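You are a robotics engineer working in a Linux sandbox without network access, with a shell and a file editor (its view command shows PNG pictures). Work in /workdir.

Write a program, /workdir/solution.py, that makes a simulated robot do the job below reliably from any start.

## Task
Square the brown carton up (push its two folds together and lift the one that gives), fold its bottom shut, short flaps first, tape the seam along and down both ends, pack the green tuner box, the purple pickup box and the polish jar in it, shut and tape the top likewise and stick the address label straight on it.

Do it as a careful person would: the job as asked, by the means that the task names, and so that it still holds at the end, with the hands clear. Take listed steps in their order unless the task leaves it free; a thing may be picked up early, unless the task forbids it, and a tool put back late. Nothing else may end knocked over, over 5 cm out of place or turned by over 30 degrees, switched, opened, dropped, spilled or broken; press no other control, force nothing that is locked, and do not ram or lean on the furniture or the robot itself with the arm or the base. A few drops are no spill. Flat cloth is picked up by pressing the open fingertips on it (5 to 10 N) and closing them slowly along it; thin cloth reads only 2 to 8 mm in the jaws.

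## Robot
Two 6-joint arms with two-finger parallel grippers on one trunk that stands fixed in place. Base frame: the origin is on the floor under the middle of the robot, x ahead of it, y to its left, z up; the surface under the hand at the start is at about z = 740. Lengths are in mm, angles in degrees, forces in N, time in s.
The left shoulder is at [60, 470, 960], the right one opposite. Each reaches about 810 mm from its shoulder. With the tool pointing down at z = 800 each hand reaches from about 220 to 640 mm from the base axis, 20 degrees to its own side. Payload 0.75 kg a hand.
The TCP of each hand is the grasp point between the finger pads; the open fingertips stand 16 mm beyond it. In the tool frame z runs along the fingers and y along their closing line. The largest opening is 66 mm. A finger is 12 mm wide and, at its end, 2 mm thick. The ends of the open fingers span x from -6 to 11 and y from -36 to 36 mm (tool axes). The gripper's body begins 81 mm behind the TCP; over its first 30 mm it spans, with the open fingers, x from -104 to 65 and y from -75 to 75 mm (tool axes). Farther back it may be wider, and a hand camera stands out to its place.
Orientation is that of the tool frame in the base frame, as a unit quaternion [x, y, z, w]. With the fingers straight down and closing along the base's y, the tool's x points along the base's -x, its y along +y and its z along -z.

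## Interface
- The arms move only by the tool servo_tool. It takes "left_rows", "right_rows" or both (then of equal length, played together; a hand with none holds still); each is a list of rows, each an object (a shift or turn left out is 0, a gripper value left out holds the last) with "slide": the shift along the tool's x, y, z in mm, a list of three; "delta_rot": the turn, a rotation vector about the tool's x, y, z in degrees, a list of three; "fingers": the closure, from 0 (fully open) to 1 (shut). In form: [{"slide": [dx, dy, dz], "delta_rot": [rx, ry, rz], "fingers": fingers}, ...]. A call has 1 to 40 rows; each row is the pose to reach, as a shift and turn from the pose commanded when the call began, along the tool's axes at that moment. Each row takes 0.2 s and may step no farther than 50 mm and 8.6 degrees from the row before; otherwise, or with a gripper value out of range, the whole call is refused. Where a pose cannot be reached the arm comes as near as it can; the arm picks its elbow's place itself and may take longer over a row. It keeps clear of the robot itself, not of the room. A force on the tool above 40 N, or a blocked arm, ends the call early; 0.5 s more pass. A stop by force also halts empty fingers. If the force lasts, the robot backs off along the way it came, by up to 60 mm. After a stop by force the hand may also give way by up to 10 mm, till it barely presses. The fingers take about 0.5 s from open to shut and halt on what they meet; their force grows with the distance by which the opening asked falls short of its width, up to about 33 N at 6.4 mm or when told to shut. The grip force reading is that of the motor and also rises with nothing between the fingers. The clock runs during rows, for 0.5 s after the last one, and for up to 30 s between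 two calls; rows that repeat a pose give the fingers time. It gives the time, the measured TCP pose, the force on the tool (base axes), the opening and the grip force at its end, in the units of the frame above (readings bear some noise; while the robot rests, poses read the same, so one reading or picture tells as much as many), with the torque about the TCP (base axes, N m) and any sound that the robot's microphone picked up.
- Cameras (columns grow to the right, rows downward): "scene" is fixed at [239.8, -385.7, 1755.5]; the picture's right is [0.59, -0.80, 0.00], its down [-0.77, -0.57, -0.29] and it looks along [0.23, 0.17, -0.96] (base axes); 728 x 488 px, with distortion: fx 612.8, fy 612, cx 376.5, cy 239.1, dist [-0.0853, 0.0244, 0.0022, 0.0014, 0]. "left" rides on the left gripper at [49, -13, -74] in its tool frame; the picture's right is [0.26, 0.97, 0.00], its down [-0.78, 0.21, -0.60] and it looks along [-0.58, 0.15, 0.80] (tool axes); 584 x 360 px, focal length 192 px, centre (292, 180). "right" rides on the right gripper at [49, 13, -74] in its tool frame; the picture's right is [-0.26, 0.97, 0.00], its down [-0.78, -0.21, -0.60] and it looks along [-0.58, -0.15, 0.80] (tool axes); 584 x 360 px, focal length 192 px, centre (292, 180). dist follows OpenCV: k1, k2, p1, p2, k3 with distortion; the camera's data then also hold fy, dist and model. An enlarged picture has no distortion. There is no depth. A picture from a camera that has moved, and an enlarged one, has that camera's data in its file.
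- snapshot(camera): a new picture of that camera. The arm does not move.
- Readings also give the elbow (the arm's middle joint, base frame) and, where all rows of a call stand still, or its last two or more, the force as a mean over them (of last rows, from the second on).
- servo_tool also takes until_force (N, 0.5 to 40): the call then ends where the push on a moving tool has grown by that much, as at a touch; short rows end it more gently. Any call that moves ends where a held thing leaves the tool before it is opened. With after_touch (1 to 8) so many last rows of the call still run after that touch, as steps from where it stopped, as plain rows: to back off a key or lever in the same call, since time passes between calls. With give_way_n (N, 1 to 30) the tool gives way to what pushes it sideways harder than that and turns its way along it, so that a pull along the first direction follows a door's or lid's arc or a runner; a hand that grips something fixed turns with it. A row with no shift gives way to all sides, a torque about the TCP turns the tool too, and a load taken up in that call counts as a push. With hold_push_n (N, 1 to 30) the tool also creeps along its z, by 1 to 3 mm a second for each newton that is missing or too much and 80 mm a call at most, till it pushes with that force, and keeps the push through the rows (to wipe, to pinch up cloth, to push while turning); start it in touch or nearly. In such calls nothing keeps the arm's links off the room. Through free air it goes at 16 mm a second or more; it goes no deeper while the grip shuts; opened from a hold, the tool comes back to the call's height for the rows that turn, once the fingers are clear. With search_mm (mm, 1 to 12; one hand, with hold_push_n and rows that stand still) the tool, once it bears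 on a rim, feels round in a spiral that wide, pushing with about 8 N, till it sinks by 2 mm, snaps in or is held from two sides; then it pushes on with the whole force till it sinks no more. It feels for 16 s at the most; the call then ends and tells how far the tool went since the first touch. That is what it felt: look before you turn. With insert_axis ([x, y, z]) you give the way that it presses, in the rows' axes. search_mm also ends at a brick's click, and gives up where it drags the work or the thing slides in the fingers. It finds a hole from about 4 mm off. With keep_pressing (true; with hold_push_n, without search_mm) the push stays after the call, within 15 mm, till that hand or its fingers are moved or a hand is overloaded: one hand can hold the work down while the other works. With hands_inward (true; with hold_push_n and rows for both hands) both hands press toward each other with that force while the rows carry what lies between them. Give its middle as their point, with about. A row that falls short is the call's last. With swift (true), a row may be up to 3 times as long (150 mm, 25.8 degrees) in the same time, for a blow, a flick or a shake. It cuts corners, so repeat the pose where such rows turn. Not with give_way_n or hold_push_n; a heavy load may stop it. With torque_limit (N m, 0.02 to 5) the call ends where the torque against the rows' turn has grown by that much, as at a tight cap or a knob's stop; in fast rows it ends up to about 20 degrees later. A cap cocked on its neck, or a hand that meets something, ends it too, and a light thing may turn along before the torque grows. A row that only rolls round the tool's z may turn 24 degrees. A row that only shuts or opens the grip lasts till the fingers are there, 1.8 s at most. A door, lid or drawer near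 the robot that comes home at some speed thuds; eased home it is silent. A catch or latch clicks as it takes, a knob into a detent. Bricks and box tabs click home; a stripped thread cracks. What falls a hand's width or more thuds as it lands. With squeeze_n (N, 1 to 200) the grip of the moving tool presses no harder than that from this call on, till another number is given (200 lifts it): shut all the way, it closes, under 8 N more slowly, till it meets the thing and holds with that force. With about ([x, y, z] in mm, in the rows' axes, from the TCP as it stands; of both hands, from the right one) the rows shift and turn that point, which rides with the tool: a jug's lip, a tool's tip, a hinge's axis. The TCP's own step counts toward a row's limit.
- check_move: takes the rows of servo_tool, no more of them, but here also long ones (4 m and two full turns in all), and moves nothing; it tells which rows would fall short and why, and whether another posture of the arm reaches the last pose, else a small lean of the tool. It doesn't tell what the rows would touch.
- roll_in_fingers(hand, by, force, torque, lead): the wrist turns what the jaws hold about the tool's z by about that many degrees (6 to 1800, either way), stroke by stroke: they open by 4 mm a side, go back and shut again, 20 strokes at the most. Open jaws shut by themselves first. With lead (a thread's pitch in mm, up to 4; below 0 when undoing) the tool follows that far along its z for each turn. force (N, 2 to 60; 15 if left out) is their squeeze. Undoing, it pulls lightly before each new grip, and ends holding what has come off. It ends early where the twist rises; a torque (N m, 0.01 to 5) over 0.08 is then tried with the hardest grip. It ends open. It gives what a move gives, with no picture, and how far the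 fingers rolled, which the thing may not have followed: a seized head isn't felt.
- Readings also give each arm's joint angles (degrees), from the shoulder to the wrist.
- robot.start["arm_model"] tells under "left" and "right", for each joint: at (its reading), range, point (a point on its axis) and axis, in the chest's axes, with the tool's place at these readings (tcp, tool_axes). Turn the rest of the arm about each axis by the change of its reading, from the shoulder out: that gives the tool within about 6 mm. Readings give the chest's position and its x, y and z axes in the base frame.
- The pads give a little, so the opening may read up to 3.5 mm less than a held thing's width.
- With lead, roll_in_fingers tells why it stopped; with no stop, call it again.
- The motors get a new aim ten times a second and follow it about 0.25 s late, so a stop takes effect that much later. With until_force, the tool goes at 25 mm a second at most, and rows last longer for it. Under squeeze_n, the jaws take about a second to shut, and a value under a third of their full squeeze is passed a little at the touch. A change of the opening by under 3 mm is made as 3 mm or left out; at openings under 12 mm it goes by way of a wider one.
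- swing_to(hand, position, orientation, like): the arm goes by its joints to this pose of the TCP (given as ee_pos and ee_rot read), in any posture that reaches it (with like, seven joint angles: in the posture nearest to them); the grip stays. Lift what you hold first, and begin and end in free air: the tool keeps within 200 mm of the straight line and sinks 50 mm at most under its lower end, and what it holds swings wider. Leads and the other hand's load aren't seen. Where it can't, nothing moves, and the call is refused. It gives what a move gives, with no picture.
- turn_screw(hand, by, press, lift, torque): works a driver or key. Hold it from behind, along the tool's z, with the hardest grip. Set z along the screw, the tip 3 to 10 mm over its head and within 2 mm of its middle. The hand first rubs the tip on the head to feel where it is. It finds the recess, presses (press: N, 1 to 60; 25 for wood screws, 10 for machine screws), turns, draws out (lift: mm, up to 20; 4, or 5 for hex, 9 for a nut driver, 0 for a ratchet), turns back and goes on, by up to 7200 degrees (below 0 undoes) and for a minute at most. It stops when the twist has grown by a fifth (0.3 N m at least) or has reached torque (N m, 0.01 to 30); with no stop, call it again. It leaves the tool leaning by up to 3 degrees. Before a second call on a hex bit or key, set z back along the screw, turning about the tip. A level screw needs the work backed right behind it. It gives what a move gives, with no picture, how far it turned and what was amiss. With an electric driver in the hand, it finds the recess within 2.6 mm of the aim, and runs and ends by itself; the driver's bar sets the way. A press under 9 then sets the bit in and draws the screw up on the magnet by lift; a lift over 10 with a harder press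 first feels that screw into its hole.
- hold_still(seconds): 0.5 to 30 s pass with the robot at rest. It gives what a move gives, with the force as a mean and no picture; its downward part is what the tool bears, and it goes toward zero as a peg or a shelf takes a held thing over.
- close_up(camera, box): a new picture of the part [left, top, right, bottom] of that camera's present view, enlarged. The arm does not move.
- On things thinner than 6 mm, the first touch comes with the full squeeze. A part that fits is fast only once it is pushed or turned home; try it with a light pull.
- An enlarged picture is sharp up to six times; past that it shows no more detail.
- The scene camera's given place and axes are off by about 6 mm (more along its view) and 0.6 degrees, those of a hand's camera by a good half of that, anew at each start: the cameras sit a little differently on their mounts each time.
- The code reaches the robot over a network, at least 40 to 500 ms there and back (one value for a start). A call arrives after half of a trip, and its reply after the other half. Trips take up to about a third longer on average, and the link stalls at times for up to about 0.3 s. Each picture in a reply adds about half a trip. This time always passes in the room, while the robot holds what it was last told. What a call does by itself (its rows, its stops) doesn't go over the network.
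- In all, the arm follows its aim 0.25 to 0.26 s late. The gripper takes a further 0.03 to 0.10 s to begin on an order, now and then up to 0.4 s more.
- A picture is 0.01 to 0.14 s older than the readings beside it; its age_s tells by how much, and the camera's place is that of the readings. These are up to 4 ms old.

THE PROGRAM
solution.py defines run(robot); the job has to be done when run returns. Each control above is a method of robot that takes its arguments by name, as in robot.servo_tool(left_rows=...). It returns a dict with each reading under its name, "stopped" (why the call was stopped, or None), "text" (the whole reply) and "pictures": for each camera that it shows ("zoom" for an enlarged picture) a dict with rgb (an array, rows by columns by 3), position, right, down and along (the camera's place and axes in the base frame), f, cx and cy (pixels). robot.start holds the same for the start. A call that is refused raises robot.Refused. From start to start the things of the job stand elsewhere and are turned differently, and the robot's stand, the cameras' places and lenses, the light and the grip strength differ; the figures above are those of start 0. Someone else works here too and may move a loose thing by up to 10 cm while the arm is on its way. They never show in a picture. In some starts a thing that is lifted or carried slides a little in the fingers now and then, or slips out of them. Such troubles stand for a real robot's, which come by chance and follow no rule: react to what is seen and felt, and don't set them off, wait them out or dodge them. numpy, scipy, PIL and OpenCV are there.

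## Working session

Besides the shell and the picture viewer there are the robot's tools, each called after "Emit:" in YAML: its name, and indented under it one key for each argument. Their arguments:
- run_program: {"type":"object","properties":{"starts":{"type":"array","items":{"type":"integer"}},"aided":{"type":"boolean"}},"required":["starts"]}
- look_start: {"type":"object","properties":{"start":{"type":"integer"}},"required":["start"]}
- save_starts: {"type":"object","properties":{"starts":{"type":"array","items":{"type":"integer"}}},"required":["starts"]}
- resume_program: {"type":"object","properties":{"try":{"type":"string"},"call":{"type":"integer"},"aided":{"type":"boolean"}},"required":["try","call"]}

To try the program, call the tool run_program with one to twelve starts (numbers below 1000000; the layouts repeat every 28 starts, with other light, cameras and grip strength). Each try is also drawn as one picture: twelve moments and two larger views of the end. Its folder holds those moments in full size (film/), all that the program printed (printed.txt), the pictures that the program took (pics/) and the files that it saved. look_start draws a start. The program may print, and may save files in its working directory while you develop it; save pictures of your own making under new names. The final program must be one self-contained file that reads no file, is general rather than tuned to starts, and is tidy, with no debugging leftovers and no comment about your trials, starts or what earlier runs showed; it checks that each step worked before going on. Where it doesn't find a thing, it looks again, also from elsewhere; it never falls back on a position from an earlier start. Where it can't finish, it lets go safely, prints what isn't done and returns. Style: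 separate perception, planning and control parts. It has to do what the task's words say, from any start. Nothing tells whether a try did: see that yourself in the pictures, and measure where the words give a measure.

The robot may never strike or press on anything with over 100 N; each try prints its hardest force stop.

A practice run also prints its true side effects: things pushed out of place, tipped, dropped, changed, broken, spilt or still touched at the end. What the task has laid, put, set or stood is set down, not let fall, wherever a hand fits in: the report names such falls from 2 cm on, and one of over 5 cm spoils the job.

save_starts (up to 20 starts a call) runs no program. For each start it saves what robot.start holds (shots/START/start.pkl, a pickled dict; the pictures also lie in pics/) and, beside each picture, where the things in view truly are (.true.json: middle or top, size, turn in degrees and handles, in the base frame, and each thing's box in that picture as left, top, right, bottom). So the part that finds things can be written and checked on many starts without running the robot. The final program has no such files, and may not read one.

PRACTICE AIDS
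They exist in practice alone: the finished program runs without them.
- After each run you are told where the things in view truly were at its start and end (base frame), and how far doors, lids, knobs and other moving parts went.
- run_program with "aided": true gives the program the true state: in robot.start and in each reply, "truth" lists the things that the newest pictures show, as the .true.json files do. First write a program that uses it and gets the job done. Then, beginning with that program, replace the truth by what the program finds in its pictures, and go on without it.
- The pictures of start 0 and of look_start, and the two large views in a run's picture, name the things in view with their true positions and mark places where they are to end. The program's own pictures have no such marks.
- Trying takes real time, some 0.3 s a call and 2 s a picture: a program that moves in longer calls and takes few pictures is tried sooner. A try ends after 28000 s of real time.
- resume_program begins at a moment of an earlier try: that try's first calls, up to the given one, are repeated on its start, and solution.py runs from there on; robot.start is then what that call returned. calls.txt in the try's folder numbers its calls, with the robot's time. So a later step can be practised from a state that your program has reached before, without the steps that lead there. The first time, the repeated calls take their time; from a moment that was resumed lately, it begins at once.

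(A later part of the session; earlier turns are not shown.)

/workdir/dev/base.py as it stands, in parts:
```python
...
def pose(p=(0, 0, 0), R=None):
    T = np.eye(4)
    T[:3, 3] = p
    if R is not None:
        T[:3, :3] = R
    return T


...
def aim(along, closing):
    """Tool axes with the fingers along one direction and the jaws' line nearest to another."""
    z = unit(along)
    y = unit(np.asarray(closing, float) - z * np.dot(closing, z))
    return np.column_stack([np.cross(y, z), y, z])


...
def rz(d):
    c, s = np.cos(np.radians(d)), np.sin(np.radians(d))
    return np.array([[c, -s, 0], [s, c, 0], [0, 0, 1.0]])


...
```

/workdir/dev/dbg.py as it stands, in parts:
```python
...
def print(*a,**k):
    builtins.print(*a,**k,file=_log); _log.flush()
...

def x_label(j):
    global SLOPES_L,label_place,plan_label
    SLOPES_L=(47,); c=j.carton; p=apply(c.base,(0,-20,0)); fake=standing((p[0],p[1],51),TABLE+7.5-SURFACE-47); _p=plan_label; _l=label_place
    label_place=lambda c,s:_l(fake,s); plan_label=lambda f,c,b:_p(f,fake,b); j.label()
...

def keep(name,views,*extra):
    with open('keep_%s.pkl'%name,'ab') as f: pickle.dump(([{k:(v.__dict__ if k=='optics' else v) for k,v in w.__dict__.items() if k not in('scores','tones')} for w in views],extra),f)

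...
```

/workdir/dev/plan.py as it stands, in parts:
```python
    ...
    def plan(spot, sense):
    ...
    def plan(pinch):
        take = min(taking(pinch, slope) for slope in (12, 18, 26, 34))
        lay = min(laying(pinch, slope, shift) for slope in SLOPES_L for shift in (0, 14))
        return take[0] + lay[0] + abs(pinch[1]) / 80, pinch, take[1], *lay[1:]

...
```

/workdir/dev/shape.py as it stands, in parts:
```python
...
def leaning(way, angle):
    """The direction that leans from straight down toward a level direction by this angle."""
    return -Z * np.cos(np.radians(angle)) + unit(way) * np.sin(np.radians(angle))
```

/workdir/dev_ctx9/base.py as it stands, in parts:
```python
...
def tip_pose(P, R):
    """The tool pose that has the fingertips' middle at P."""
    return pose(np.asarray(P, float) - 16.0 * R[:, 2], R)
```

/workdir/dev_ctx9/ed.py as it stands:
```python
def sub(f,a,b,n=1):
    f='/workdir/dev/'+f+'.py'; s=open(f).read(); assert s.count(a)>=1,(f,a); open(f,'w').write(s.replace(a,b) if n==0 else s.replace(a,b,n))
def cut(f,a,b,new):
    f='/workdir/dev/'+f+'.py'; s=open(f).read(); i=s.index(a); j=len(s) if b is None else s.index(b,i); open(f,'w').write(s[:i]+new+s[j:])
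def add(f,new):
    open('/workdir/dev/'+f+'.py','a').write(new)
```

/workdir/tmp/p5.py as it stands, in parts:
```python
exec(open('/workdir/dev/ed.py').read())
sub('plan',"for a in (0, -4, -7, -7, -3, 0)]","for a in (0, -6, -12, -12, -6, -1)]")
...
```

```bash
cd /workdir; cat dev/find.py dev/geo.py
```

```text
def fingertip_parts(_):
    """The ends of the open fingers, in the tool frame."""
    return {'dark': [np.vstack([lattice((-1 - 0.16 * d, 10.4 + 0.223 * d), [k * (33 + w) for w in (0, 0.6 + 0.38 * d)], (15.1 - d,))
                                for d in (0, 36)]) for k in (-1, 1)]}


class Thing:
    """A thing on a level surface: its solids by colour, patches that give it away from above, and how it may be turned.

    A patch is (colour, height, size, middle); values are x, y and the turn of the thing's frame.
    """

    def __init__(self, name, solids, patches, turns, boxes):
        self.name, self.solids, self.patches, self.turns, self.boxes = name, solids, patches, turns, boxes
        self.values, self.z = None, TABLE

    @property
    def frame(self):
        return place(*self.values, self.z)

    @property
    def blocks(self):
        return [standing_block(self.frame @ foot, size) for size, foot in self.boxes]

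    def parts(self, values):
        return {colour: [apply(place(*values, self.z), s) for s in solids] for colour, solids in self.solids.items()}


def packed_thing(name):
    size = ITEMS[name]
    return Thing(name, {name: item_solids(name, pose())}, [(name, size[2] / 2, np.add(size[:2], 6), (0, 0))],
                 (0,) if name == 'polish jar' else range(0, 180, 10), [(size, pose())])


def things_of_the_job():
    flat = carton_solids(lying_frame(0, 0, 0, 2.0), 2.0, (0,) * 4, (0,) * 4)
    things = [Thing('flat carton', {'brown': [s - TABLE * Z for s in flat]}, [('brown', 8, (274, 412), (0, -85))],
                    range(-40, 41, 5), [((274, 414, 14), pose(-85 * Y))]),
              Thing('tape gun', {'red': [HANDLE + 29 * Z], 'brown': [ROLL + 29 * Z]},
                    [('red', 35, (129, 26), (-125, -24)), ('brown', 35, (96, 96), (0, 0))], range(-70, 71, 7),
                    [((108, 108, 58), pose()), ((140, 26, 48), pose((-124, -23, 0))), ((70, 60, 58), pose((85, -46, 0)))]),
              Thing('label feeder', {'white': [cuboid(LABEL, (-60, 0, FEEDER[2]))]},
                    [('white', FEEDER[2], LABEL[:2], (-60, 0)), ('dark', 50, (110, 120), (10, 0))], range(-60, 61, 8),
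                    [(FEEDER, pose()), ((46, 76, 77), pose(-60 * X))]),
              Thing('leaflet', {'white': [apply(EASEL, cuboid((1, 420, 297), (0, 0, 148)))]}, [('white', 0, (30, 400), (15, 0))], range(-21, 22, 3),
                    [((160, 430, 305), EASEL @ pose(75 * X))])]
    return {t.name: t for t in things + [packed_thing(name) for name in ITEMS]}


def search(views, thing, middle, reach, cell=4.0):
    """Where, within reach of the middle, the views best show the thing's patches; and how well, up to 1."""
    half = int(np.ceil(max(np.hypot(*(np.abs(m) + np.divide(s, 2))) for _, _, s, m in thing.patches) / cell)) + 5
    xs, ys = (c + cell * np.arange(-half - int(r / cell), half + int(r / cell) + 1) for c, r in zip(middle, np.broadcast_to(reach, 2)))
    grid = np.dstack(np.meshgrid(xs, ys, indexing='ij'))
    maps = []
    for colour, height, _, _ in thing.patches:
        points = np.dstack([grid, np.full(grid.shape[:2], thing.z + height)])
        total, weight = np.zeros((2, *grid.shape[:2]), np.float32)
        for view in views:
            px = view.project(points)
            seen = sample(view.hidden, px, 1) == 0
            total += seen * (2 * sample(view.score(colour), px) - 1)
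            weight += seen
        maps.append(total / (weight + 0.05))
    local, found = cell * np.dstack(np.meshgrid(*[np.arange(-half, half + 1)] * 2, indexing='ij')), []
    for turn in thing.turns:
        match = 0
        for evidence, (_, _, size, centre) in zip(maps, thing.patches):
            out = (np.abs(local @ rz(turn)[:2, :2] - centre) - np.divide(size, 2)).max(2)
            inside, ring = out < 0, (out > 2) & (out < 18)
            match = match + cv2.matchTemplate(evidence, (inside / inside.sum() - ring / ring.sum()).astype(np.float32), cv2.TM_CCORR)
        i, j = np.unravel_index(np.argmax(match), match.shape)
        found.append((float(match[i, j]) / 2 / len(maps), xs[i + half], ys[j + half], turn))
    quality, *values = max(found)
    return np.array(values, float), quality


def locate(views, thing, middle, reach):
    """Finds a thing near the middle and notes its place; tells whether it did."""
    values, quality = search(views, thing, middle, reach)
    if quality < 0.22:
        return False
    model = Model(thing.parts, values, (20, 20, 20 if len(thing.turns) > 1 else 0.01), views)
    fit([model], (12, 8, 5, 4, 3, 3))
    if model.agreement < 0.4 or model.seen < 15:
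        return False
    thing.values = model.values
    return True


def locate_leaflet(views, leaflet, middle, reach):
    """The leaflet's foot shows its distance and its turn; where it stands along that line is told by its outline."""
    foot, _ = search(views, leaflet, middle, reach)
    models = [Model(leaflet.parts, foot + along * direction(foot[2] + 90), (30, 40, 10), views) for along in (-160, -80, 0, 80, 160)]
    for model in models:
        fit([model], (20, 14, 9, 6, 4, 3))
    model = max(models, key=lambda m: m.seen)
    leaflet.values = model.values if model.seen > 40 else None


def brown_area(views, carton):
    """How much of a carton's outline, in mm², the views show to be brown, less what they show not to be."""
    total = 0.0
    for view in views:
        scale = np.linalg.norm(view.pose()[:3, 3] - carton.frame[:3, 3]) / view.f[0]
        total += scale ** 2 * (2 * view.score('brown') - 1)[(view.cover(carton.solids) > 0) & (view.hidden == 0)].sum()
    return total


def search_carton(views, guess, reach, turn):
    """The guess, shifted and turned so that it lies on brown in all the views."""
    shifts = lattice(*[np.arange(-reach, reach + 1, 12.0)] * 2, (0,))
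    found = []
    for angle in np.arange(-turn, turn + 1, 7.0):
        carton = Carton(guess.values + np.eye(8)[2] * angle, guess.z)
        points = np.vstack([[0.8 * p + 0.2 * s.mean(0) for p in s[[0, 3, 5, 6]]] for s in carton.solids])
        match = 0
        for view in views:
            px = view.project(points + shifts[:, None])
            match = match + np.where(sample(view.hidden, px, 1) > 0, 0.7, sample(view.score('brown'), px)).mean(1)
        for i in np.argsort(-match)[:3]:
            found.append(Carton(carton.values + np.append(shifts[i], np.zeros(5)), guess.z))
    return max(found, key=lambda c: brown_area(views, c))


def fit_carton(views, guess, flaps=3.0):
    """The carton that best matches the views, near a guess whose flaps' angles are known that well; and how well it does."""
    lying = guess.z == Carton.LYING
    model = Model(guess.parts, guess.values, [25, 25, 10, 15 if lying else 4 if guess.z == Carton.BOTTOM_UP else 1, *np.broadcast_to(flaps, 4)], views)
    fit([model], (20, 14, 9, 6, 4, 3, 3))
    return Carton(model.values, guess.z), model.agreement if model.seen > 40 else 0.0


def fit_gun(views, hand, grasp):
    """How the hand, at this pose, holds the tape gun; and how well the views agree with that."""
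    def gun_frame(v):
        return hand @ pose(v[:3], from_rotvec(v[3:])) @ inv(grasp)

    def parts(v):
        return {'red': [apply(gun_frame(v), HANDLE)], 'brown': [apply(gun_frame(v), s) for s in (ROLL, STRIP, ON_ROLLER)]}

    models = [Model(parts, (0, 0, 0, 0, swing, 0), (6, 4, 6, 2, 8, 2), views) for swing in (0, -7, 7)]
    for model in models:
        fit([model], (9, 6, 4, 3, 3))
    print('   gunfit',*['%s %d %.2f;'%(I(m.values),m.seen,m.agreement) for m in models])
    model = max(models, key=lambda m: m.seen)
    return inv(gun_frame(model.values)) @ hand, model.agreement if model.seen > 15 else 0.0


class Sight:
    """Takes pictures, and learns from the first ones how far the cameras and the joints' readings are off."""

    def __init__(self, rig):
        self.rig, self.optics = rig, Optics()

    def view(self, camera):
        rig, solids = self.rig, []
        picture = rig.robot.snapshot(camera=camera)['pictures'][camera]
        view = View(camera, picture, rig.arm[camera].read if camera in HANDS else None, self.optics)
        for hand, arm in rig.arm.items():
            solids += [column(hand).corners]
            if hand == camera:
                solids += [apply(arm.at, np.vstack([finger_points(arm.width, k), lattice((-26, 28), [k * (arm.width / 2 + w) for w in (0, 40)], (-36, -64))]))
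                           for k in (-1, 1)]
            else:
                solids += [b.corners for b in arm_blocks(hand, arm.q)]
        view.hide_robot(solids)
        if camera in HANDS:
            view.hidden[300:] = 1
        return view

    def calibrate(self, things, views, open_views, reaches):
        """Fits the things' places, the cameras' errors and the joints' offsets together."""
        fingers = Model(fingertip_parts, (), (), [v.from_tool() for v in open_views])
        fit([fingers], (12, 12, 8, 8, 6, 4), self.optics)
        models = [Model(t.parts, t.values, (200, 200, 40), views) for t in things]
        fit([fingers] + models, reaches, self.optics)
        for thing, model in zip(things, models):
            thing.values = model.values
        for hand, arm in self.rig.arm.items():
            arm.want = arm.want - arm.offset + self.optics.error[hand][:6]
            arm.offset = self.optics.error[hand][:6].copy()
        return models[0].agreement
def clearance(path, blocks, opening=66.0):
    points = hand_points(opening)
    points = np.vstack([apply(T, points) for T in path])
    return min([999.0] + [float(b.distance(points).min()) for b in blocks])


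def ease(hand, path, flip=0):
    """How far, in degrees, an arm stays from its limits, its own body and a straight wrist along a path; below 0: out of reach."""
    first = postures(hand, path[0])
    qs = follow(hand, path, first[flip]) if first else None
    if qs is None or min(margin(q) for q in qs) < 0.5:
        return -99.0
    points = np.vstack([apply(T, hand_points()) for T in path])
    own = np.hypot(points[:, 0] - 60, points[:, 1] - 470 * SIDE[hand]).min() - 95
    step = np.abs(np.diff(qs, axis=0)).max() if len(qs) > 1 else 0
    return min(min(margin(q) for q in qs), (qs[:, 2].min() - 18), 160 - qs[:, 2].max(), np.abs(qs[:, 4]).min() - 4,
               PLATFORM.distance(points).min() - 8, POST.distance(points).min(), own, 60 - step)


def way_round(hand, qa, qb, blocks, room=25.0, held=None):
    """Joint angles that take an arm from qa to qb clear of the obstacles."""
    points = hand_points() if held is None else np.vstack([hand_points(), held])
    blocks = blocks + [TOP, PLATFORM, POST, column(hand)]

    def free(q):
        _, fore, _, tool = links(hand, q)
        P = np.vstack([apply(tool, points), apply(fore, FOREARM)])
        return np.array([b.distance(P).min() for b in blocks]), tool[:3, 3]

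    (ca, pa), (cb, pb) = free(qa), free(qb)

    def steps(a, b):
        n = int(np.ceil(np.max(np.abs(b - a) / (3, 3, 4, 6, 6, 6)))) + 1
        return np.linspace(a, b, n + 1)[1:]

    def passable(a, b):
        qs = steps(a, b)
        for q in qs[np.argsort(np.arange(len(qs)) % 4, kind='stable')]:
            c, p = free(q)
            need = np.minimum(room, np.minimum(ca + 0.15 * np.linalg.norm(p - pa), cb + 0.15 * np.linalg.norm(p - pb)) - 3)
            if (c < need).any():
                return False
        return True

    def length(qs):
        return np.linalg.norm(np.diff(qs, axis=0) * (1, 1, 1, 0.6, 0.6, 0.4), axis=1).sum()

    if passable(qa, qb):
        return list(steps(qa, qb))
    rng = np.random.default_rng(0)
    low, high = vec(-25, -45, 20, -150, 8, -172), vec(115, 68, 150, 150, 122, 172)
    for spread in (0.5, 1.0, 1.6):
        near = [[q] + [v for v in (np.clip(q + spread * rng.normal((0, -14, 0, 0, -8, 0), (16, 14, 14, 14, 22, 14)), low, high)
                                   for _ in range(30)) if passable(q, v)] for q in (qa, qb)]
        for way in sorted(([qa, a, b, qb] for a in near[0] for b in near[1]), key=length)[:150]:
            if passable(way[1], way[2]):
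                return [q for a, b in zip(way, way[1:]) if a is not b for q in steps(a, b)]
    raise Trouble('the %s arm finds no way round' % hand)


def looking(hand, target, azimuth, down, distance, roll=0.0):
    """The pose in which a hand's camera sees a target beyond the fingertips, along the given direction."""
    R = level(azimuth, down, roll) @ ry(9)
    return pose(np.asarray(target, float) - distance * direction(azimuth, down) - R @ vec(49, -13 * SIDE[hand], -74), R)


def bearing(hand, point):
    return heading(np.asarray(point)[:2] - (60, 470 * SIDE[hand]))


def shortfall(value, enough, least):
    """0 where a margin is enough, 1 where it is the least that will do, and steeply more below that."""
    return (max(enough - value, 0) / (enough - least)) ** 2


def strain(hand, path):
    return shortfall(ease(hand, path), 20, 3)


def best(options, cost, what, limit=4.0):
    """The option of the least cost, which has to be under the limit."""
    value, option = min(((cost(o), o) for o in options), key=lambda pair: pair[0], default=(np.inf, None))
    if value > limit:
        raise Trouble('no way to %s' % what)
    return option
```

```bash
cd /workdir; cat dev/plan.py | head -300
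```

```text
def grasps_of(name):
    """Tool poses on a thing that is to be packed, in its frame, each with what speaks against it."""
    jar = name == 'polish jar'
    return [(pose((along, 0, 26 + 0.3 * abs(lean)), rz(turn) @ ry(tilt) @ rot(X, lean) @ aim(-Z, Y)), abs(tilt) / 200 + abs(lean) / 40 + abs(along) / 150)
            for turn in range(0, 360, 20 if jar else 180) for tilt in (-30, -15, 0, 15, 30)
            for lean in ((0,) if jar else (-10, -5, 0, 5, 10)) for along in ((0,) if jar else (-28, 0, 28))]


def item_points(name):
    length, width, height = ITEMS[name]
    return lattice(np.linspace(-length / 2, length / 2, 5), (-width / 2, width / 2), (0, height))


def way_up(hand, T, held, blocks):
    """Poses that lift a thing, first out from under whatever stands too near."""
    ways = [[shifted(T, (*side, z)) for z in (12, 85)] for side in [(0, 0)] + [25 * direction(a)[:2] for a in range(0, 360, 45)]]
    return max(ways, key=lambda way: min(min(b.distance(apply(way[0], held)).min() for b in blocks), 12) + min(ease(hand, way), 10))


def above(T, height=105.0):
    """The pose from which a hand comes down to a grasp."""
    return shifted(T, height * unit(Z - T[:3, 2]))


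def pick_cost(hand, T, blocks):
    return strain(hand, [above(T), T]) + shortfall(clearance(line(above(T), T), blocks), 14, 3)


def jaws_level(R):
    """The nearest tool axes in which the jaws close on the level."""
    y = unit(R[:, 1] * (1, 1, 0))
    return aim(R[:, 2] - y * (y @ R[:, 2]), y)


def stop_pose(F, azimuth, flip):
    """The left hand's shut fingers on the table, as a stop for the flat carton's left fold."""
    way = direction(azimuth)
    return F @ tip_pose((-30, 131, 1), aim(leaning(way, 42), -way) @ rz(flip)) @ pose((-5, 0, 0))


def notch_pose(F, corner, preload=0.0, rise=0.0):
    """The right hand, open, with its lower fingertip in the lying carton's right fold."""
    R = aim(leaning(Y, 25), Y)
    tip = vec(-25, preload - LENGTH / 2, 2 + rise) + WIDTH * (rot(X, -corner) @ -Y)
    return F @ pose(tip - R @ vec(0, -33, 16), R)


def lying(F, corner):
    return Carton((*F[:2, 3], heading(F[:, 0]), corner, 0, 0, 0, 0))


def edge_points(solids):
    return np.vstack([np.linspace(s[i], s[j], 9) for s in solids for i, j in ((0, 3), (0, 4), (0, 2), (0, 1), (7, 6), (7, 5), (7, 3))])


def room_for(carton, blocks):
    points = edge_points(carton.solids)
    return min(b.distance(points).min() for b in blocks)


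OVERBENT = 134.0


STOPS = [(azimuth, flip) for azimuth in (-105, -90, -75, -60) for flip in (180, 0)]


def stop_cost(F, way, blocks):
    T = stop_pose(F, *way)
    wall = Block(F @ pose((0, 100, 100)), (274, 42, 160))
    return pick_cost('left', T, blocks) + shortfall(wall.distance(apply(T, BODY)).min(), 10, 2) + abs(way[0] + 90) / 100


def overbend_cost(F, slide, blocks):
    moved = F @ pose((0, 11 - slide, 0))
    return (shortfall(room_for(lying(moved, OVERBENT + 3), blocks), 20, 6) + 0.3 * (slide > 0) + slide / 300
            + strain('right', [notch_pose(moved, a) for a in (90, 115, OVERBENT)]))


def squarings(F, blocks):
    """Ways to square the carton, with their costs: how the left hand stands, and how far both hands then slide it to the right."""
    stops = {way: stop_cost(F, way, blocks) for way in STOPS}
    slides = {slide: overbend_cost(F, slide, blocks) for slide in (0, 25, 50, 75, 100)}
    return {(way, slide): a + b + strain('left', [stop_pose(F @ pose((0, -slide - 8, 0)), *way)])
            for way, a in stops.items() for slide, b in slides.items() if a + b < 20}


def plan_flat(here, blocks):
    """The place to which the flat carton is best slid, so that the hands have room to square it and stand it up."""
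    room = min(room_for(lying(here, 2), blocks), 20)

    def cost(F):
        on_the_way = min(room_for(lying(blend(here, F, t), 2), blocks) for t in (0.33, 0.67))
        total = (shortfall(on_the_way, room, room - 10) + shortfall(room_for(lying(F, 2), blocks), 30, 10)
                 + pick_cost('right', notch_pose(F, 2, -25), blocks) + shortfall(F[0, 3], 470, 400) + abs(heading(F[:, 0])) / 60)
        return total + 0.4 * (F is not here) + (min(squarings(F, blocks).values(), default=20) if total < 8 else 20)

    return best([here] + [place(x, y, turn) for x in range(335, 480, 20) for y in range(-280, -110, 20) for turn in (-10, 0, 10, 20)],
                cost, 'find room for the carton', 12)


def tipped(F, W, angle):
    """The frame in the middle of the carton, turned as the lying one's base, while it is tipped up from F and taken to W."""
    share = min(1.0, angle / 60)
    share *= share * (3 - 2 * share)
    a, late = np.radians(angle), np.radians(max(angle, 60))
    ahead = share * (88.5 * np.sin(late) - 136.5 * np.cos(late) - 88.5)
    height = 136.5 * np.sin(a) + 88.5 * np.cos(a) + 2 * np.sin(2 * a) + min(2, angle / 3)
    return blend(F, W, share) @ pose((ahead, 0, height), ry(angle))


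def tipping_pose(F, W, angle, grasp, back=0.0, turn=0.0):
    """A hand on a short bottom flap; grasp gives its side, the offset along it, the fingers' slope and their roll."""
    side, offset, slope, roll = grasp
    return tipped(F, W, angle) @ pose((-108 - back, side * (LENGTH + CARD) / 2, offset), level(0, slope + turn, roll))


def tipping_path(F, W, grasp):
    return ([tipping_pose(F, W, 0, grasp, 50)] + [tipping_pose(F, W, a, grasp) for a in range(0, 91, 10)]
            + [tipping_pose(F, W, 90, grasp, 25, -10), tipping_pose(F, W, 90, grasp, 52, -20)])


def standing(spot, z=Carton.BOTTOM_UP):
    return Carton((*spot, 90, 0, 0, 0, 0), z)


def plan_tipping(F, blocks):
    """Where the right hand stands the carton up, and by which grasp."""
    def cost(option):
        spot, grasp = option
        path = tipping_path(F, place(*spot), grasp)
        return (shortfall(max(ease('right', path, 0), ease('right', path, 1)), 20, 3) + shortfall(clearance(path, blocks + [TOP], 46), 20, 5)
                + shortfall(room[spot], 40, 20) + abs(spot[1] + 150) / 500 + abs(spot[2] - 45) / 200)

    room = {spot: room_for(standing(spot), blocks) for spot in ((390, -170, 40), (390, -230, 40), (390, -230, 20), (360, -230, 40), (350, -230, 20))}
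    grasps = [(side, offset, slope, 0) for side in (1, -1) for offset in (-20, 15, 50) for slope in (5, 12, 20, 28)]
    return best([(spot, grasp) for spot in room for grasp in grasps], cost, 'stand the carton up', 8)


def fingertip_pose(P, R, toward):
    """The tool pose that has at P that edge of the fingertips which meets first when they move in a direction."""
    return pose(np.asarray(P, float) - R @ vec(5 + 6 * np.clip(4 * R[:, 0] @ toward, -1, 1), 0, 16), R)


def reaching(U, point, way, toward=-Z):
    """A hand with its fingertips at a point of the frame U; way gives the fingers' azimuth, their slope and their roll."""
    return U @ fingertip_pose(point, level(*way), toward)


def on_flap(H, angle, height, along=0.0):
    """A point on the outside of a flap that is folded in by this angle."""
    return apply(H @ pose(R=rot(X, -angle)), (along, -CARD / 2, height))


def flap_pose(H, grasp, angle, turn, opening=CARD, height=62.0):
    """A hand astride a flap, the outer fingertip on it; grasp gives the place along the hinge, the lean along it and the roll."""
    along, lean, roll = grasp
    turned = H[:3, :3] @ rot(X, -turn)
    return fingertip_pose(on_flap(H, angle, height, along) + opening / 2 * turned[:, 1],
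                          turned @ rot(Y, lean) @ aim(-Z, Y) @ rz(roll), -turned[:, 2])


def fold_stages(pinched, end):
    """Rows of flap angle, hand's turn, opening and height that go on from a pinch: the jaws open, and one finger pushes."""
    first = [(pinched + 2, pinched, 0, 62), (pinched + 4, pinched - 2, 15, 61), (pinched + 6, pinched - 5, 25, 60)]
    return first + [(a, np.interp(a, (pinched + 9, 88), (pinched - 9, 0)), np.interp(a - pinched, (9, 22), (35, 56)), 58)
                    for a in np.linspace(pinched + 9, end, 10)]


def flap_block(carton, side, angle=0.0, depth=80.0):
    """A long flap, with the room on its outer side to this depth."""
    return Block(carton.hinge(side) @ pose(R=rot(X, -angle)) @ pose((0, (CARD - depth) / 2, FLAP / 2)), (LENGTH - 3, depth, FLAP))


def short_fold_cost(carton, side, grasp, blocks):
    H = carton.hinge(side)
    path = [flap_pose(H, grasp, 0, 0, height=107)] + [flap_pose(H, grasp, a, a) for a in (0, 16, 32, 48)]
    path += [flap_pose(H, grasp, *row) for row in fold_stages(48, SHORT_FOLD)[3::2]]
    return (strain('right', path) + shortfall(clearance(path[3:], [flap_block(carton, s) for s in ('front', 'back')], 56), 10, 3)
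            + shortfall(clearance(path, blocks, 30), 30, 10) + abs(grasp[1]) / 60)


SHORT_FOLD = 104.0
SHORT_GRASPS = [(along, lean, roll) for along in (-20, -10, 0, 10, 20) for lean in (-15, 0, 15) for roll in (0, 180)]
BACK_GRASPS = [(90, lean, 180) for lean in (42, 45, 48)]
HOLDS = [(-x, -lean, 0, 0) for x, lean in ((99, 34), (97, 38), (95, 42))]
FROM_ABOVE, FROM_THE_END = vec(0, 0, 73), vec(-50, 0, 12)
LEVERED, PINCH_FOLD = 24.0, 55.0

# A long flap that leans in by a degree or two bars the short ones.
SPREADING = [(a, a, CARD, 62) for a in (0, -6, -12, -12, -6, -1)]

# From a pinch to pressing a long flap flat, in rows of the flap's angle, the hand's turn and the opening.
FLATTENING = [(56, 56, CARD), (61, 60, CARD), (62, 56, 8), (63, 49, 13), (64, 42, 18), (66, 34, 24), (68, 26, 30), (71, 18, 37),
              (75, 10, 43), (79, 3, 46)]
TILTING = [(83, -3, 48), (87, -9, 48), (91, -14, 48)]
SHUTTING = [(91, -14, 39), (91, -14, 30), (91, -13, 21), (91, -9, 12), (91, -4, 5), (91, 0, 0)]
STRADDLING = [(83, 0, 48), (87, 0, 48), (91, 0, 48)]
SURFACE = 5.75


def body_block(carton):
    return Block(carton.seam @ pose((0, 0, SURFACE - 54)), (247, 177, 108))


def crease_torque(angle, length):
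    """About what it takes, in N mm, to hold a flap of this length at an angle."""
    return (0.44 * np.maximum(angle, 0) + 5.6 * np.clip(angle / 10, 0, 1)) * length / 20


def lever_pose(H, grasp, turn, opening=22.0):
    """A hand astride the foot of the back flap, its inner fingertip on the left short flap."""
    return flap_pose(H @ pose((0, 20, -9)), grasp, 0, turn, -opening, 0)


def left_push(H, grasp, angle, radius=39.0, opening=40.0):
    """The inner fingertip on the outside of the left short flap, while the outer one passes outside the back flap."""
    return shifted(lever_pose(H, grasp, 0, opening), H[:3, :3] @ (ry(-angle) @ vec(6, 0.75 * opening - 24.25, radius) - ry(-100) @ vec(6, 0, 39)))


def low_pinch(H, grasp, angle, opening=CARD, back=0.0):
    """The left hand on the foot of the back flap; or with its outer finger lifted off that, and drawn back."""
    T = flap_pose(H, grasp, angle, angle, height=4) @ pose((0, 0, -back))
    return shifted(T, ((CARD - opening) / 3 + min(back / 3, 8)) * H[:3, :3] @ rot(X, -angle) @ Y)


def back_flap_path(carton, grasp):
    """The outline of the left hand's way as it folds the left flap and the back flap."""
    H = carton.hinge('back')
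    return ([flap_pose(H, grasp, 0, 0)] + [left_push(H, grasp, a, 62, 66) for a in (-20, 65)] + [left_push(H, grasp, a) for a in (15, 100)]
            + [low_pinch(H, grasp, *row) for row in ((LEVERED,), (PINCH_FOLD,), (PINCH_FOLD, 26, 60))])


def back_flap_cost(carton, grasp, blocks):
    path = back_flap_path(carton, grasp)
    body = np.vstack([apply(T, BODY) for T in path])
    return (strain('left', path[:1] + route(path[0], path[1:], 80, 16)) + shortfall(clearance(path, blocks + [TOP], 30), 25, 6) + (grasp[1] - 42) / 10
            + shortfall(min(b.distance(body).min() for b in (body_block(carton), flap_block(carton, 'front'))), 6, 0))


def high_pinch(H, grasp, angle, turn, opening=CARD):
    """A hand astride a long flap; the last of the grasp's values tells how far it swivels as it turns back."""
    P = pose(on_flap(H, angle, 60, grasp[0]))
    return P @ pose(R=rz(grasp[3] * np.clip(1 - turn / 50, 0, 1))) @ inv(P) @ flap_pose(H, grasp[:3], angle, turn, opening, 60)


def front_flap_path(carton, grasp):
    """The outline of the left hand's way as it folds the front flap; it ends with a fingertip on either side of the seam."""
    return [high_pinch(carton.hinge('front'), grasp, *row) for row in [(a, a) for a in range(0, 60, 12)] + FLATTENING[1::2] + STRADDLING[-1:]]


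def front_flap_cost(carton, grasp, blocks):
    path = front_flap_path(carton, grasp)
    return (strain('left', [shifted(path[0], carton.hinge('front')[:3, :3] @ FROM_THE_END)] + path)
            + shortfall(clearance(path, blocks + [TOP], 48), 25, 6) - grasp[1] / 100)


def plan_front_pinch(carton, blocks):
    """The right hand's grasp on the upright front flap."""
    H = carton.hinge('front')

    def cost(grasp):
        path = [flap_pose(H, grasp, 0, 0, height=135)] + [flap_pose(H, grasp, *row) for row in SPREADING[::2]]
        return strain('right', path) + shortfall(clearance(path, blocks, 46), 40, 10) + abs(grasp[0]) / 300 + abs(grasp[1]) / 100

    return best([(along, lean, roll) for along in (0, 30, 55) for lean in (0, 15, 30) for roll in (0, 180)], cost, 'take the front flap', 12)


def pin_path(carton, pin):
    """The right hand's shut fingers push the right short flap down."""
    return [reaching(carton.seam, (*pin[:2], z), pin[2:]) for z in (110, 40, -5)]


def plan_pin(carton, blocks):
    flaps = [flap_block(carton, 'front')] + [flap_block(carton, 'back', a) for a in (0, 45, 90)]

    def cost(pin):
        path = pin_path(carton, pin)
        return (strain('right', path) + shortfall(clearance(line(path[0], path[2], 25), flaps, 0), 16, 3)
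                + shortfall(clearance(path, blocks + [TOP], 0), 30, 10) + (-83 - pin[0]) / 40 + abs(pin[3] - 45) / 50)

    return best([(x, y, azimuth, down, roll) for x in (-83, -90) for y in (30, 40) for azimuth in (-20, -10, 0, 10)
                 for down in (30, 36, 42) for roll in (0, 180)], cost, 'hold the short flap down', 8)


def plan_high_pinch(carton, pin, blocks):
    H, front = carton.hinge('back'), [flap_block(carton, 'front', a, CARD) for a in (0, 30, 60, 80)]

    def cost(grasp):
        path = [high_pinch(H, grasp, 50, 50) @ pose((0, 0, -55))] + [high_pinch(H, grasp, *row) for row in FLATTENING[1::3] + TILTING[::2] + SHUTTING[2::3]]
        return (strain('right', line(pin_path(carton, pin)[0], path[0], 80, 20) + path) + shortfall(clearance(path, blocks + [TOP], 48), 30, 10)
                + shortfall(min(b.distance(apply(T, BODY)).min() for T in path for b in (body_block(carton), front[0])), 16, 4)
                + shortfall(clearance(path[-1:], front, 0), 14, 4) - grasp[0] / 100)

    return best([(x, lean, pin[-1], swivel) for x in (-88, -97) for lean in (-45, -52, -60, -68) for swivel in (-25, -18, -10)],
                cost, 'press the back flap down', 8)


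GUN_GRASP = pose((-80, -22.5, -3), ry(-38) @ np.diag([1.0, -1, -1]))

# The roller's way by the seam, in rows of x, z, the handle's lean, and the push along x and z.
```

```bash
cd /workdir; cat dev/plan.py | sed -n 301,540p
```

```text
GUN_SHOWN = [(-185, -20, -30), (-195, 20, -12), (-175, 30, -40)]
TAPE_START = [(-165, -52, -34, 0, 0), (-150, -52, -34, 0, 0)]
TAPE_UP = [(-135.5, -52, -34, 6, 0), (-135.5, -28, -30, 6, 2), (-135.5, -4, -26, 5, 3)]
TAPE_OVER = [(-134, 12, -22, 4, 4), (-130, 24, -15, 3, 4), (-115, 25, -10, 3, 0), (-100, 18, -10, 3, -8), (-40, 17, -12, 3, -10), (20, 17, -12, 3, -10)]
TAPE_ALONG = [(45, 17, 8, 3, -10), (70, 17, 32, 3, -9), (100, 17, 58, 2, -8)]
TAPE_DOWN = [(135.5, 6, 59, 0, -5), (135.5, -8, 61, -2, -4), (135.5, -14, 61, -4, -3), (135.5, -30, 60, -4, -3), (135.5, -46, 56, -4, -3)]
TAPE_CUT = [(136, -48, 44, -4, -3), (138, -52, 37, -4, -3), (138, -60, 37, -4, -3), (138, -67, 37, -4, -3), (139, -74, 39, -4, -3)]


def plan_gun(F, grasp):
    """The hand's pose on the lying gun, swivelled a little where the wrist needs that."""
    T = F @ pose(29 * Z) @ grasp
    options = {turn: pose(T[:3, 3], rz(turn) @ T[:3, :3]) for turn in (0, -5, 5, -10, 10, -14, 14)}

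    def cost(turn):
        T = options[turn]
        return strain('right', line(shifted(T, 120 * Z), T, 10)) + (turn / 16) ** 2

    return options[best(options, cost, 'reach the tape gun', 12)]


def gun_pose(U, x, z, lean, grasp=GUN_GRASP):
    """The tool pose that has the gun's roller at a point by the seam, its handle leaning toward the left end."""
    down = -(ry(lean) @ Z)
    R = np.column_stack([down, np.cross(Y, down), Y])
    return U @ pose(vec(x, 0, z) - R @ ROLLER, R) @ grasp


def gun_path(U, rows, grasp=GUN_GRASP):
    return [gun_pose(U, *row[:3], grasp) for row in rows]


def bent_strain(path):
    """Where the right hand bears a weight or has to press, its elbow has to stay well bent."""
    path = path[:1] + route(path[0], path[1:], 60, 15)
    margin_left = ease('right', path)
    if margin_left <= 0:
        return 99.0
    return shortfall(margin_left, 20, 3) + shortfall(follow('right', path, postures('right', path[0])[0])[:, 2].min(), 62, 45)


def tape_cost(carton):
    return bent_strain(gun_path(carton.seam, TAPE_START[:1] + TAPE_OVER[1::2] + TAPE_ALONG + TAPE_DOWN[::2] + TAPE_CUT[-1:]))


def pressing_cost(carton):
    return bent_strain([high_pinch(carton.hinge('back'), (-97, -52, 180, -25), *row) for row in FLATTENING[::3] + TILTING[::2] + SHUTTING[-1:]])


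def plan_steadying(carton, blocks):
    """Where the left hand presses on the back flap while the gun goes by."""
    path = gun_path(carton.seam, TAPE_OVER[-1:] + TAPE_ALONG + TAPE_DOWN[::2] + TAPE_CUT[-1:])
    path = route(path[0], path[1:], 20, 10)
    gun = [Block(T @ inv(GUN_GRASP) @ pose(middle), size) for T in path for size, middle in (((108, 108, 58), (0, 0, 0)), ((70, 60, 58), (85, -46, 0)))]

    def cost(option):
        T = reaching(carton.seam, (option[0], -68, SURFACE), option[1:])
        return (strain('left', [shifted(T, 40 * Z), T]) + shortfall(clearance([T], gun, 0), 20, 8) + shortfall(clearance([T], blocks, 0), 25, 8)
                + option[0] / 200 + (50 - option[2]) / 80)

    x, *way = best([(x, azimuth, down, roll) for x in (30, 55, 80) for azimuth in (130, 140, 150) for down in (30, 40, 50) for roll in (0,)],
                   cost, 'steady the carton')
    return (x, -68, SURFACE), way


def plan_work(z, blocks, near):
    """The place where both hands can fold and tape the standing carton."""
    def cost(spot):
        carton = standing(spot, z)
        total = shortfall(room_for(carton, blocks), 40, 12) + shortfall(spot[0], 410, 380) + np.hypot(*np.subtract(spot[:2], near)) / 600
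        for part in (lambda: min(back_flap_cost(carton, grasp, blocks) for grasp in BACK_GRASPS), lambda: pressing_cost(carton), lambda: tape_cost(carton),
                     lambda: min(front_flap_cost(carton, grasp, blocks) for grasp in HOLDS)):
            total += part() if total < 8 else 4
        return total

    spot = best([(x, y, turn) for x in (380, 400, 420, 440) for y in range(-220, -90, 20) for turn in (30, 37, 44, 51, 58)], cost, 'find room to work', 12)
    print('plan work', spot, '%.1f' % cost(spot))
    return spot


BALANCE = pose((0, 0, 24))


def carrying(M, hand, slope, roll):
    """A hand's open fingertips on an end wall; M is the carton's balance point, with z toward its open top."""
    inward = -SIDE[hand] * X
    R = level(heading(inward), slope, roll)
    edge = 6 * np.clip(4 * R[:, 0] @ inward, -1, 1) * level(heading(inward), 0, roll)[:, 0]
    return M @ fingertip_pose(edge - 123.5 * inward, R, inward)


def turning_over(start, middle, end, sense):
    """The carton's balance point as it is slid, lifted, rolled over and lowered, with the hands' shares of their first and last slope.

    Sloping fingertips hardly grip, so they are level whenever the carton is high.
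    """
    turned = middle @ pose(R=rot(X, 180))
    under = shifted(turned, (start[2, 3] - turned[2, 3]) * Z)
    rows = [(blend(start, under, t), 0.7 * t - 1, 0) for t in np.linspace(0, 1, 21)]
    rows += [(blend(under, turned, t), 0.3 * t - 0.3, 0) for t in np.linspace(0, 1, 9)[1:]]
    rows += [(middle @ pose(R=rot(X, sense * a)), 0, 0) for a in np.linspace(180, 0, 33)[1:]]
    return rows + [(blend(middle, shifted(end, 30 * Z), t), 0, t) for t in np.linspace(0, 1, 13)[1:]] + [(end, 0, 1)]


def carrying_path(rows, hand, first, last, roll):
    """The pose that a hand comes from, its poses on the carton, and the pose that it leaves to."""
    path = [carrying(M, hand, a * first + b * last, roll) for M, a, b in rows]
    ends = [shifted(path[i], 45 * Z + 20 * SIDE[hand] * rows[i][0][:3, 0]) for i in (0, -1)]
    return ends[:1] + path + ends[1:]


def plan_turning(carton, blocks):
    """The carton's way as it is turned over, and each hand's first slope, last slope and roll."""
    start = carton.frame @ pose(R=rot(X, 180)) @ BALANCE
    outline = apply(inv(BALANCE), edge_points(carton_solids(pose(), 90, [0] * 4, [90] * 4)))
    body = Block(inv(BALANCE) @ pose((0, 0, 41.5)), (247, 177, 190))

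    def hand_cost(rows, hand, grasp):
        path = carrying_path(rows, hand, *grasp)
        own = min(body.distance(apply(inv(rows[i][0]) @ path[k], BODY)).min() for i, k in ((0, 1), (-1, -2)))
        return (shortfall(max(ease(hand, path, flip) for flip in (0, 1)), 20, 3) + shortfall(own, 20, 8)
                + shortfall(clearance(path, blocks + [TOP]), 25, 8) + grasp[0] / 200 + grasp[1] / 30)

    def plan(spot, sense):
        rows = turning_over(start, place(*spot[:2], spot[2] + 90, 948), standing(spot, Carton.TOP_UP).frame @ BALANCE, sense)
        total, grasps = shortfall(min(b.distance(apply(M, outline)).min() for b in blocks for M, _, _ in rows[8::4]), 25, 8), {}
        for hand in HANDS if total < 8 else ():
            offered = sorted([(a, b, roll) for a in (10, 30, 50) for b in (12, 20) for roll in (0, 180)],
                             key=lambda g: hand_cost(rows[::8] + rows[-1:], hand, g))
            cost, grasps[hand] = min((hand_cost(rows, hand, g), g) for g in offered[:3])
            total += cost
        print('plan turn', spot, sense, '%.1f' % total, grasps, [why(h,carrying_path(rows,h,*grasps[h]),0)+' '+why(h,carrying_path(rows,h,*grasps[h]),1) for h in grasps]) if total < LOGGED else None
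        return total, spot, rows, grasps

    return best([plan(spot, sense) for spot in TURNING_SPOTS for sense in (1, -1)], lambda p: p[0], 'turn the carton over', 12)[1:]


TURNING_SPOTS = [(430, -200, 12), (430, -140, 12), (390, -200, 12), (390, -140, 12), (390, -250, 12), (360, -220, 12)]
FLOOR = TABLE + 8.3
PACKING = {'polish jar': (-58, 0), 'green tuner box': (48, 0), 'purple pickup box': (48, ITEMS['green tuner box'][2])}


def wall_blocks(carton):
    """The open carton's walls, with their flaps upright."""
    return [Block(carton.frame @ F @ pose((0, 0, FLAP / 2)), (length, CARD, WALL + FLAP + 2)) for F, length in wall_frames(90)]


def packed_frame(carton, name, turn):
    x, height = PACKING[name]
    return place(*apply(carton.frame, (x, 0, 0))[:2], heading(carton.frame[:, 0]) + turn, FLOOR + height)


def packing_path(T):
    return [shifted(T, z * Z) for z in (225 - (T[2, 3] - FLOOR - 26), 110, 75, 40, 0)]


def packing_cost(hand, T, blocks):
    path = packing_path(T)
    return strain(hand, path) + shortfall(clearance(path[1:], blocks), 10, 2)


def packings(hand, carton, name, blocks):
    """The grasps by which a thing can be set in the carton: each with its cost and the thing's turn there."""
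    out, known = [], {}
    for grasp, cost in grasps_of(name):
        if abs(grasp[2, 1]) < 0.01:
            turns = [t - heading(grasp[:3, 1]) for t in (90, 270)]
            poses = [packed_frame(carton, name, t) @ grasp for t in turns]
            for T in poses:
                key = tuple(T.round(2).ravel() + 0.0)
                known[key] = known[key] if key in known else packing_cost(hand, T, blocks)
            out.append(min(((grasp, cost + known[tuple(T.round(2).ravel() + 0.0)], t) for T, t in zip(poses, turns)), key=lambda o: o[1]))
    return [option for option in out if option[1] < 6]


ON_FEEDER = pose((-60, 0, FEEDER[2]))


def label_pose(F, pinch, slope, back=0.0, up=0.0):
    """The left hand's fingertips, one above the other, on a label; pinch gives their place along its edge, their azimuth and roll."""
    along, azimuth, roll = pinch
    return F @ fingertip_pose(vec(-14, along, up) - back * direction(azimuth), level(azimuth, slope, roll), Z)


def peeling_path(F, pinch, slope):
    return [label_pose(F, pinch, slope, *step) for step in ((40, 70), (35, 6), (0, 0), (4, 10), (14, 26), (35, 70))]


def laying_path(F, pinch, slope):
    """The label's far edge touches down first; then the fingertips come down round it, and slide out."""
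    far = ((cuboid(LABEL) - (-14, pinch[0], 0)) @ direction(pinch[1])).max()
    drop, short = far * np.sin(np.radians(slope)), far * (1 - np.cos(np.radians(slope)))
    return [label_pose(F, pinch, slope, *step)
            for step in ((0, 90), (-short, drop + 12), (-short, drop), (-short / 4, drop / 2), (0, 4), (30, 9), (45, 60))]


def label_place(carton, shift):
    return carton.seam @ pose((shift, -42, SURFACE), rz(180))


def plan_label(feeder, carton, blocks):
    """The pinch on the label, the hand's slope at the feeder and at the carton, and the label's shift from the carton's middle."""
    body = body_block(carton)

    def taking(pinch, slope):
        path = peeling_path(feeder.frame @ ON_FEEDER, pinch, slope)
        return strain('left', path) + slope / 60 + shortfall(clearance(path, blocks + [body, TOP], 30), 14, 4), slope

    def laying(pinch, slope, shift):
        path = laying_path(label_place(carton, shift), pinch, slope)
        return (strain('left', path) + shortfall(clearance(path, blocks + feeder.blocks, 0), 14, 4) + slope / 60 + shift / 60
                + shortfall(body.distance(apply(path[4], BODY)).min(), 8, 2)), slope, shift

    def plan(pinch):
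        take = min(taking(pinch, slope) for slope in (12, 18, 26, 34))
        lay = min(laying(pinch, slope, shift) for slope in SLOPES_L for shift in (0, 14))
        return take[0] + lay[0] + abs(pinch[1]) / 80, pinch, take[1], *lay[1:]

    pinches = [(along, azimuth, roll) for along, azimuth in PINCHES for roll in (90, -90)]
    return best([plan(pinch) for pinch in pinches], lambda p: p[0], 'take the label', 12)[1:]


SLOPES_L = (18, 26, 34, 44)
PINCHES = ((0, 20), (0, 0), (0, -20), (10, -35), (20, -50), (20, -65))


def plan_dabbing(F, laid):
    """How the right hand stands to press the label on, clear of the left one."""
    left = arm_blocks('left', postures('left', laid)[0])[2:4]

    def cost(way):
        path = [reaching(F, (12, 0, z), way) for z in (110, 0)]
        return strain('right', path) + shortfall(clearance(path, left), 25, 8) + (70 - way[1]) / 50

    return best([(180, down, roll) for down in (45, 55, 65) for roll in (0, 180)], cost, 'press the label on', 12)
LOGGED=0
```

```bash
cd /workdir; cat > tmp/e.py <<'E'
exec(open('/workdir/dev/ed.py').read())
sub('plan',"return F @ tip_pose((-30, 131, 1), aim(leaning(way, 42), -way) @ rz(flip)) @ pose((-5, 0, 0))","return F @ pose((-30, 131, 1), aim(leaning(way, 42), -way) @ rz(flip)) @ pose((-5, 0, -16))")
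s=open('/workdir/dev/plan.py').read()
s='\n'.join(l for l in s.split('\n') if "print('plan turn'" not in l and not l.startswith('LOGGED'))
s=s.replace('SLOPES_L','LAYING_SLOPES')
open('/workdir/dev/plan.py','w').write(s)
s=open('/workdir/dev/dbg.py').read()
a=s.index('def x_label(j)'); b=s.index('def keep(')
open('/workdir/dev/dbg.py','w').write(s[:a]+s[b:])
E
python3 tmp/e.py; sed -i 's|"\$@"$|"$@"; ./names.py \| grep -E "UNDEF\|unknown attrs: \\{"|' all.sh; cat all.sh; ./all.sh
```

```text
#!/bin/bash
./mk.py survey,clear_table,square_up,stand_up,close_flaps,tape,turn_over,move_to_work,pack,close_flaps,tape,label "$@"; ./names.py | grep -E "UNDEF|unknown attrs: \{"
```

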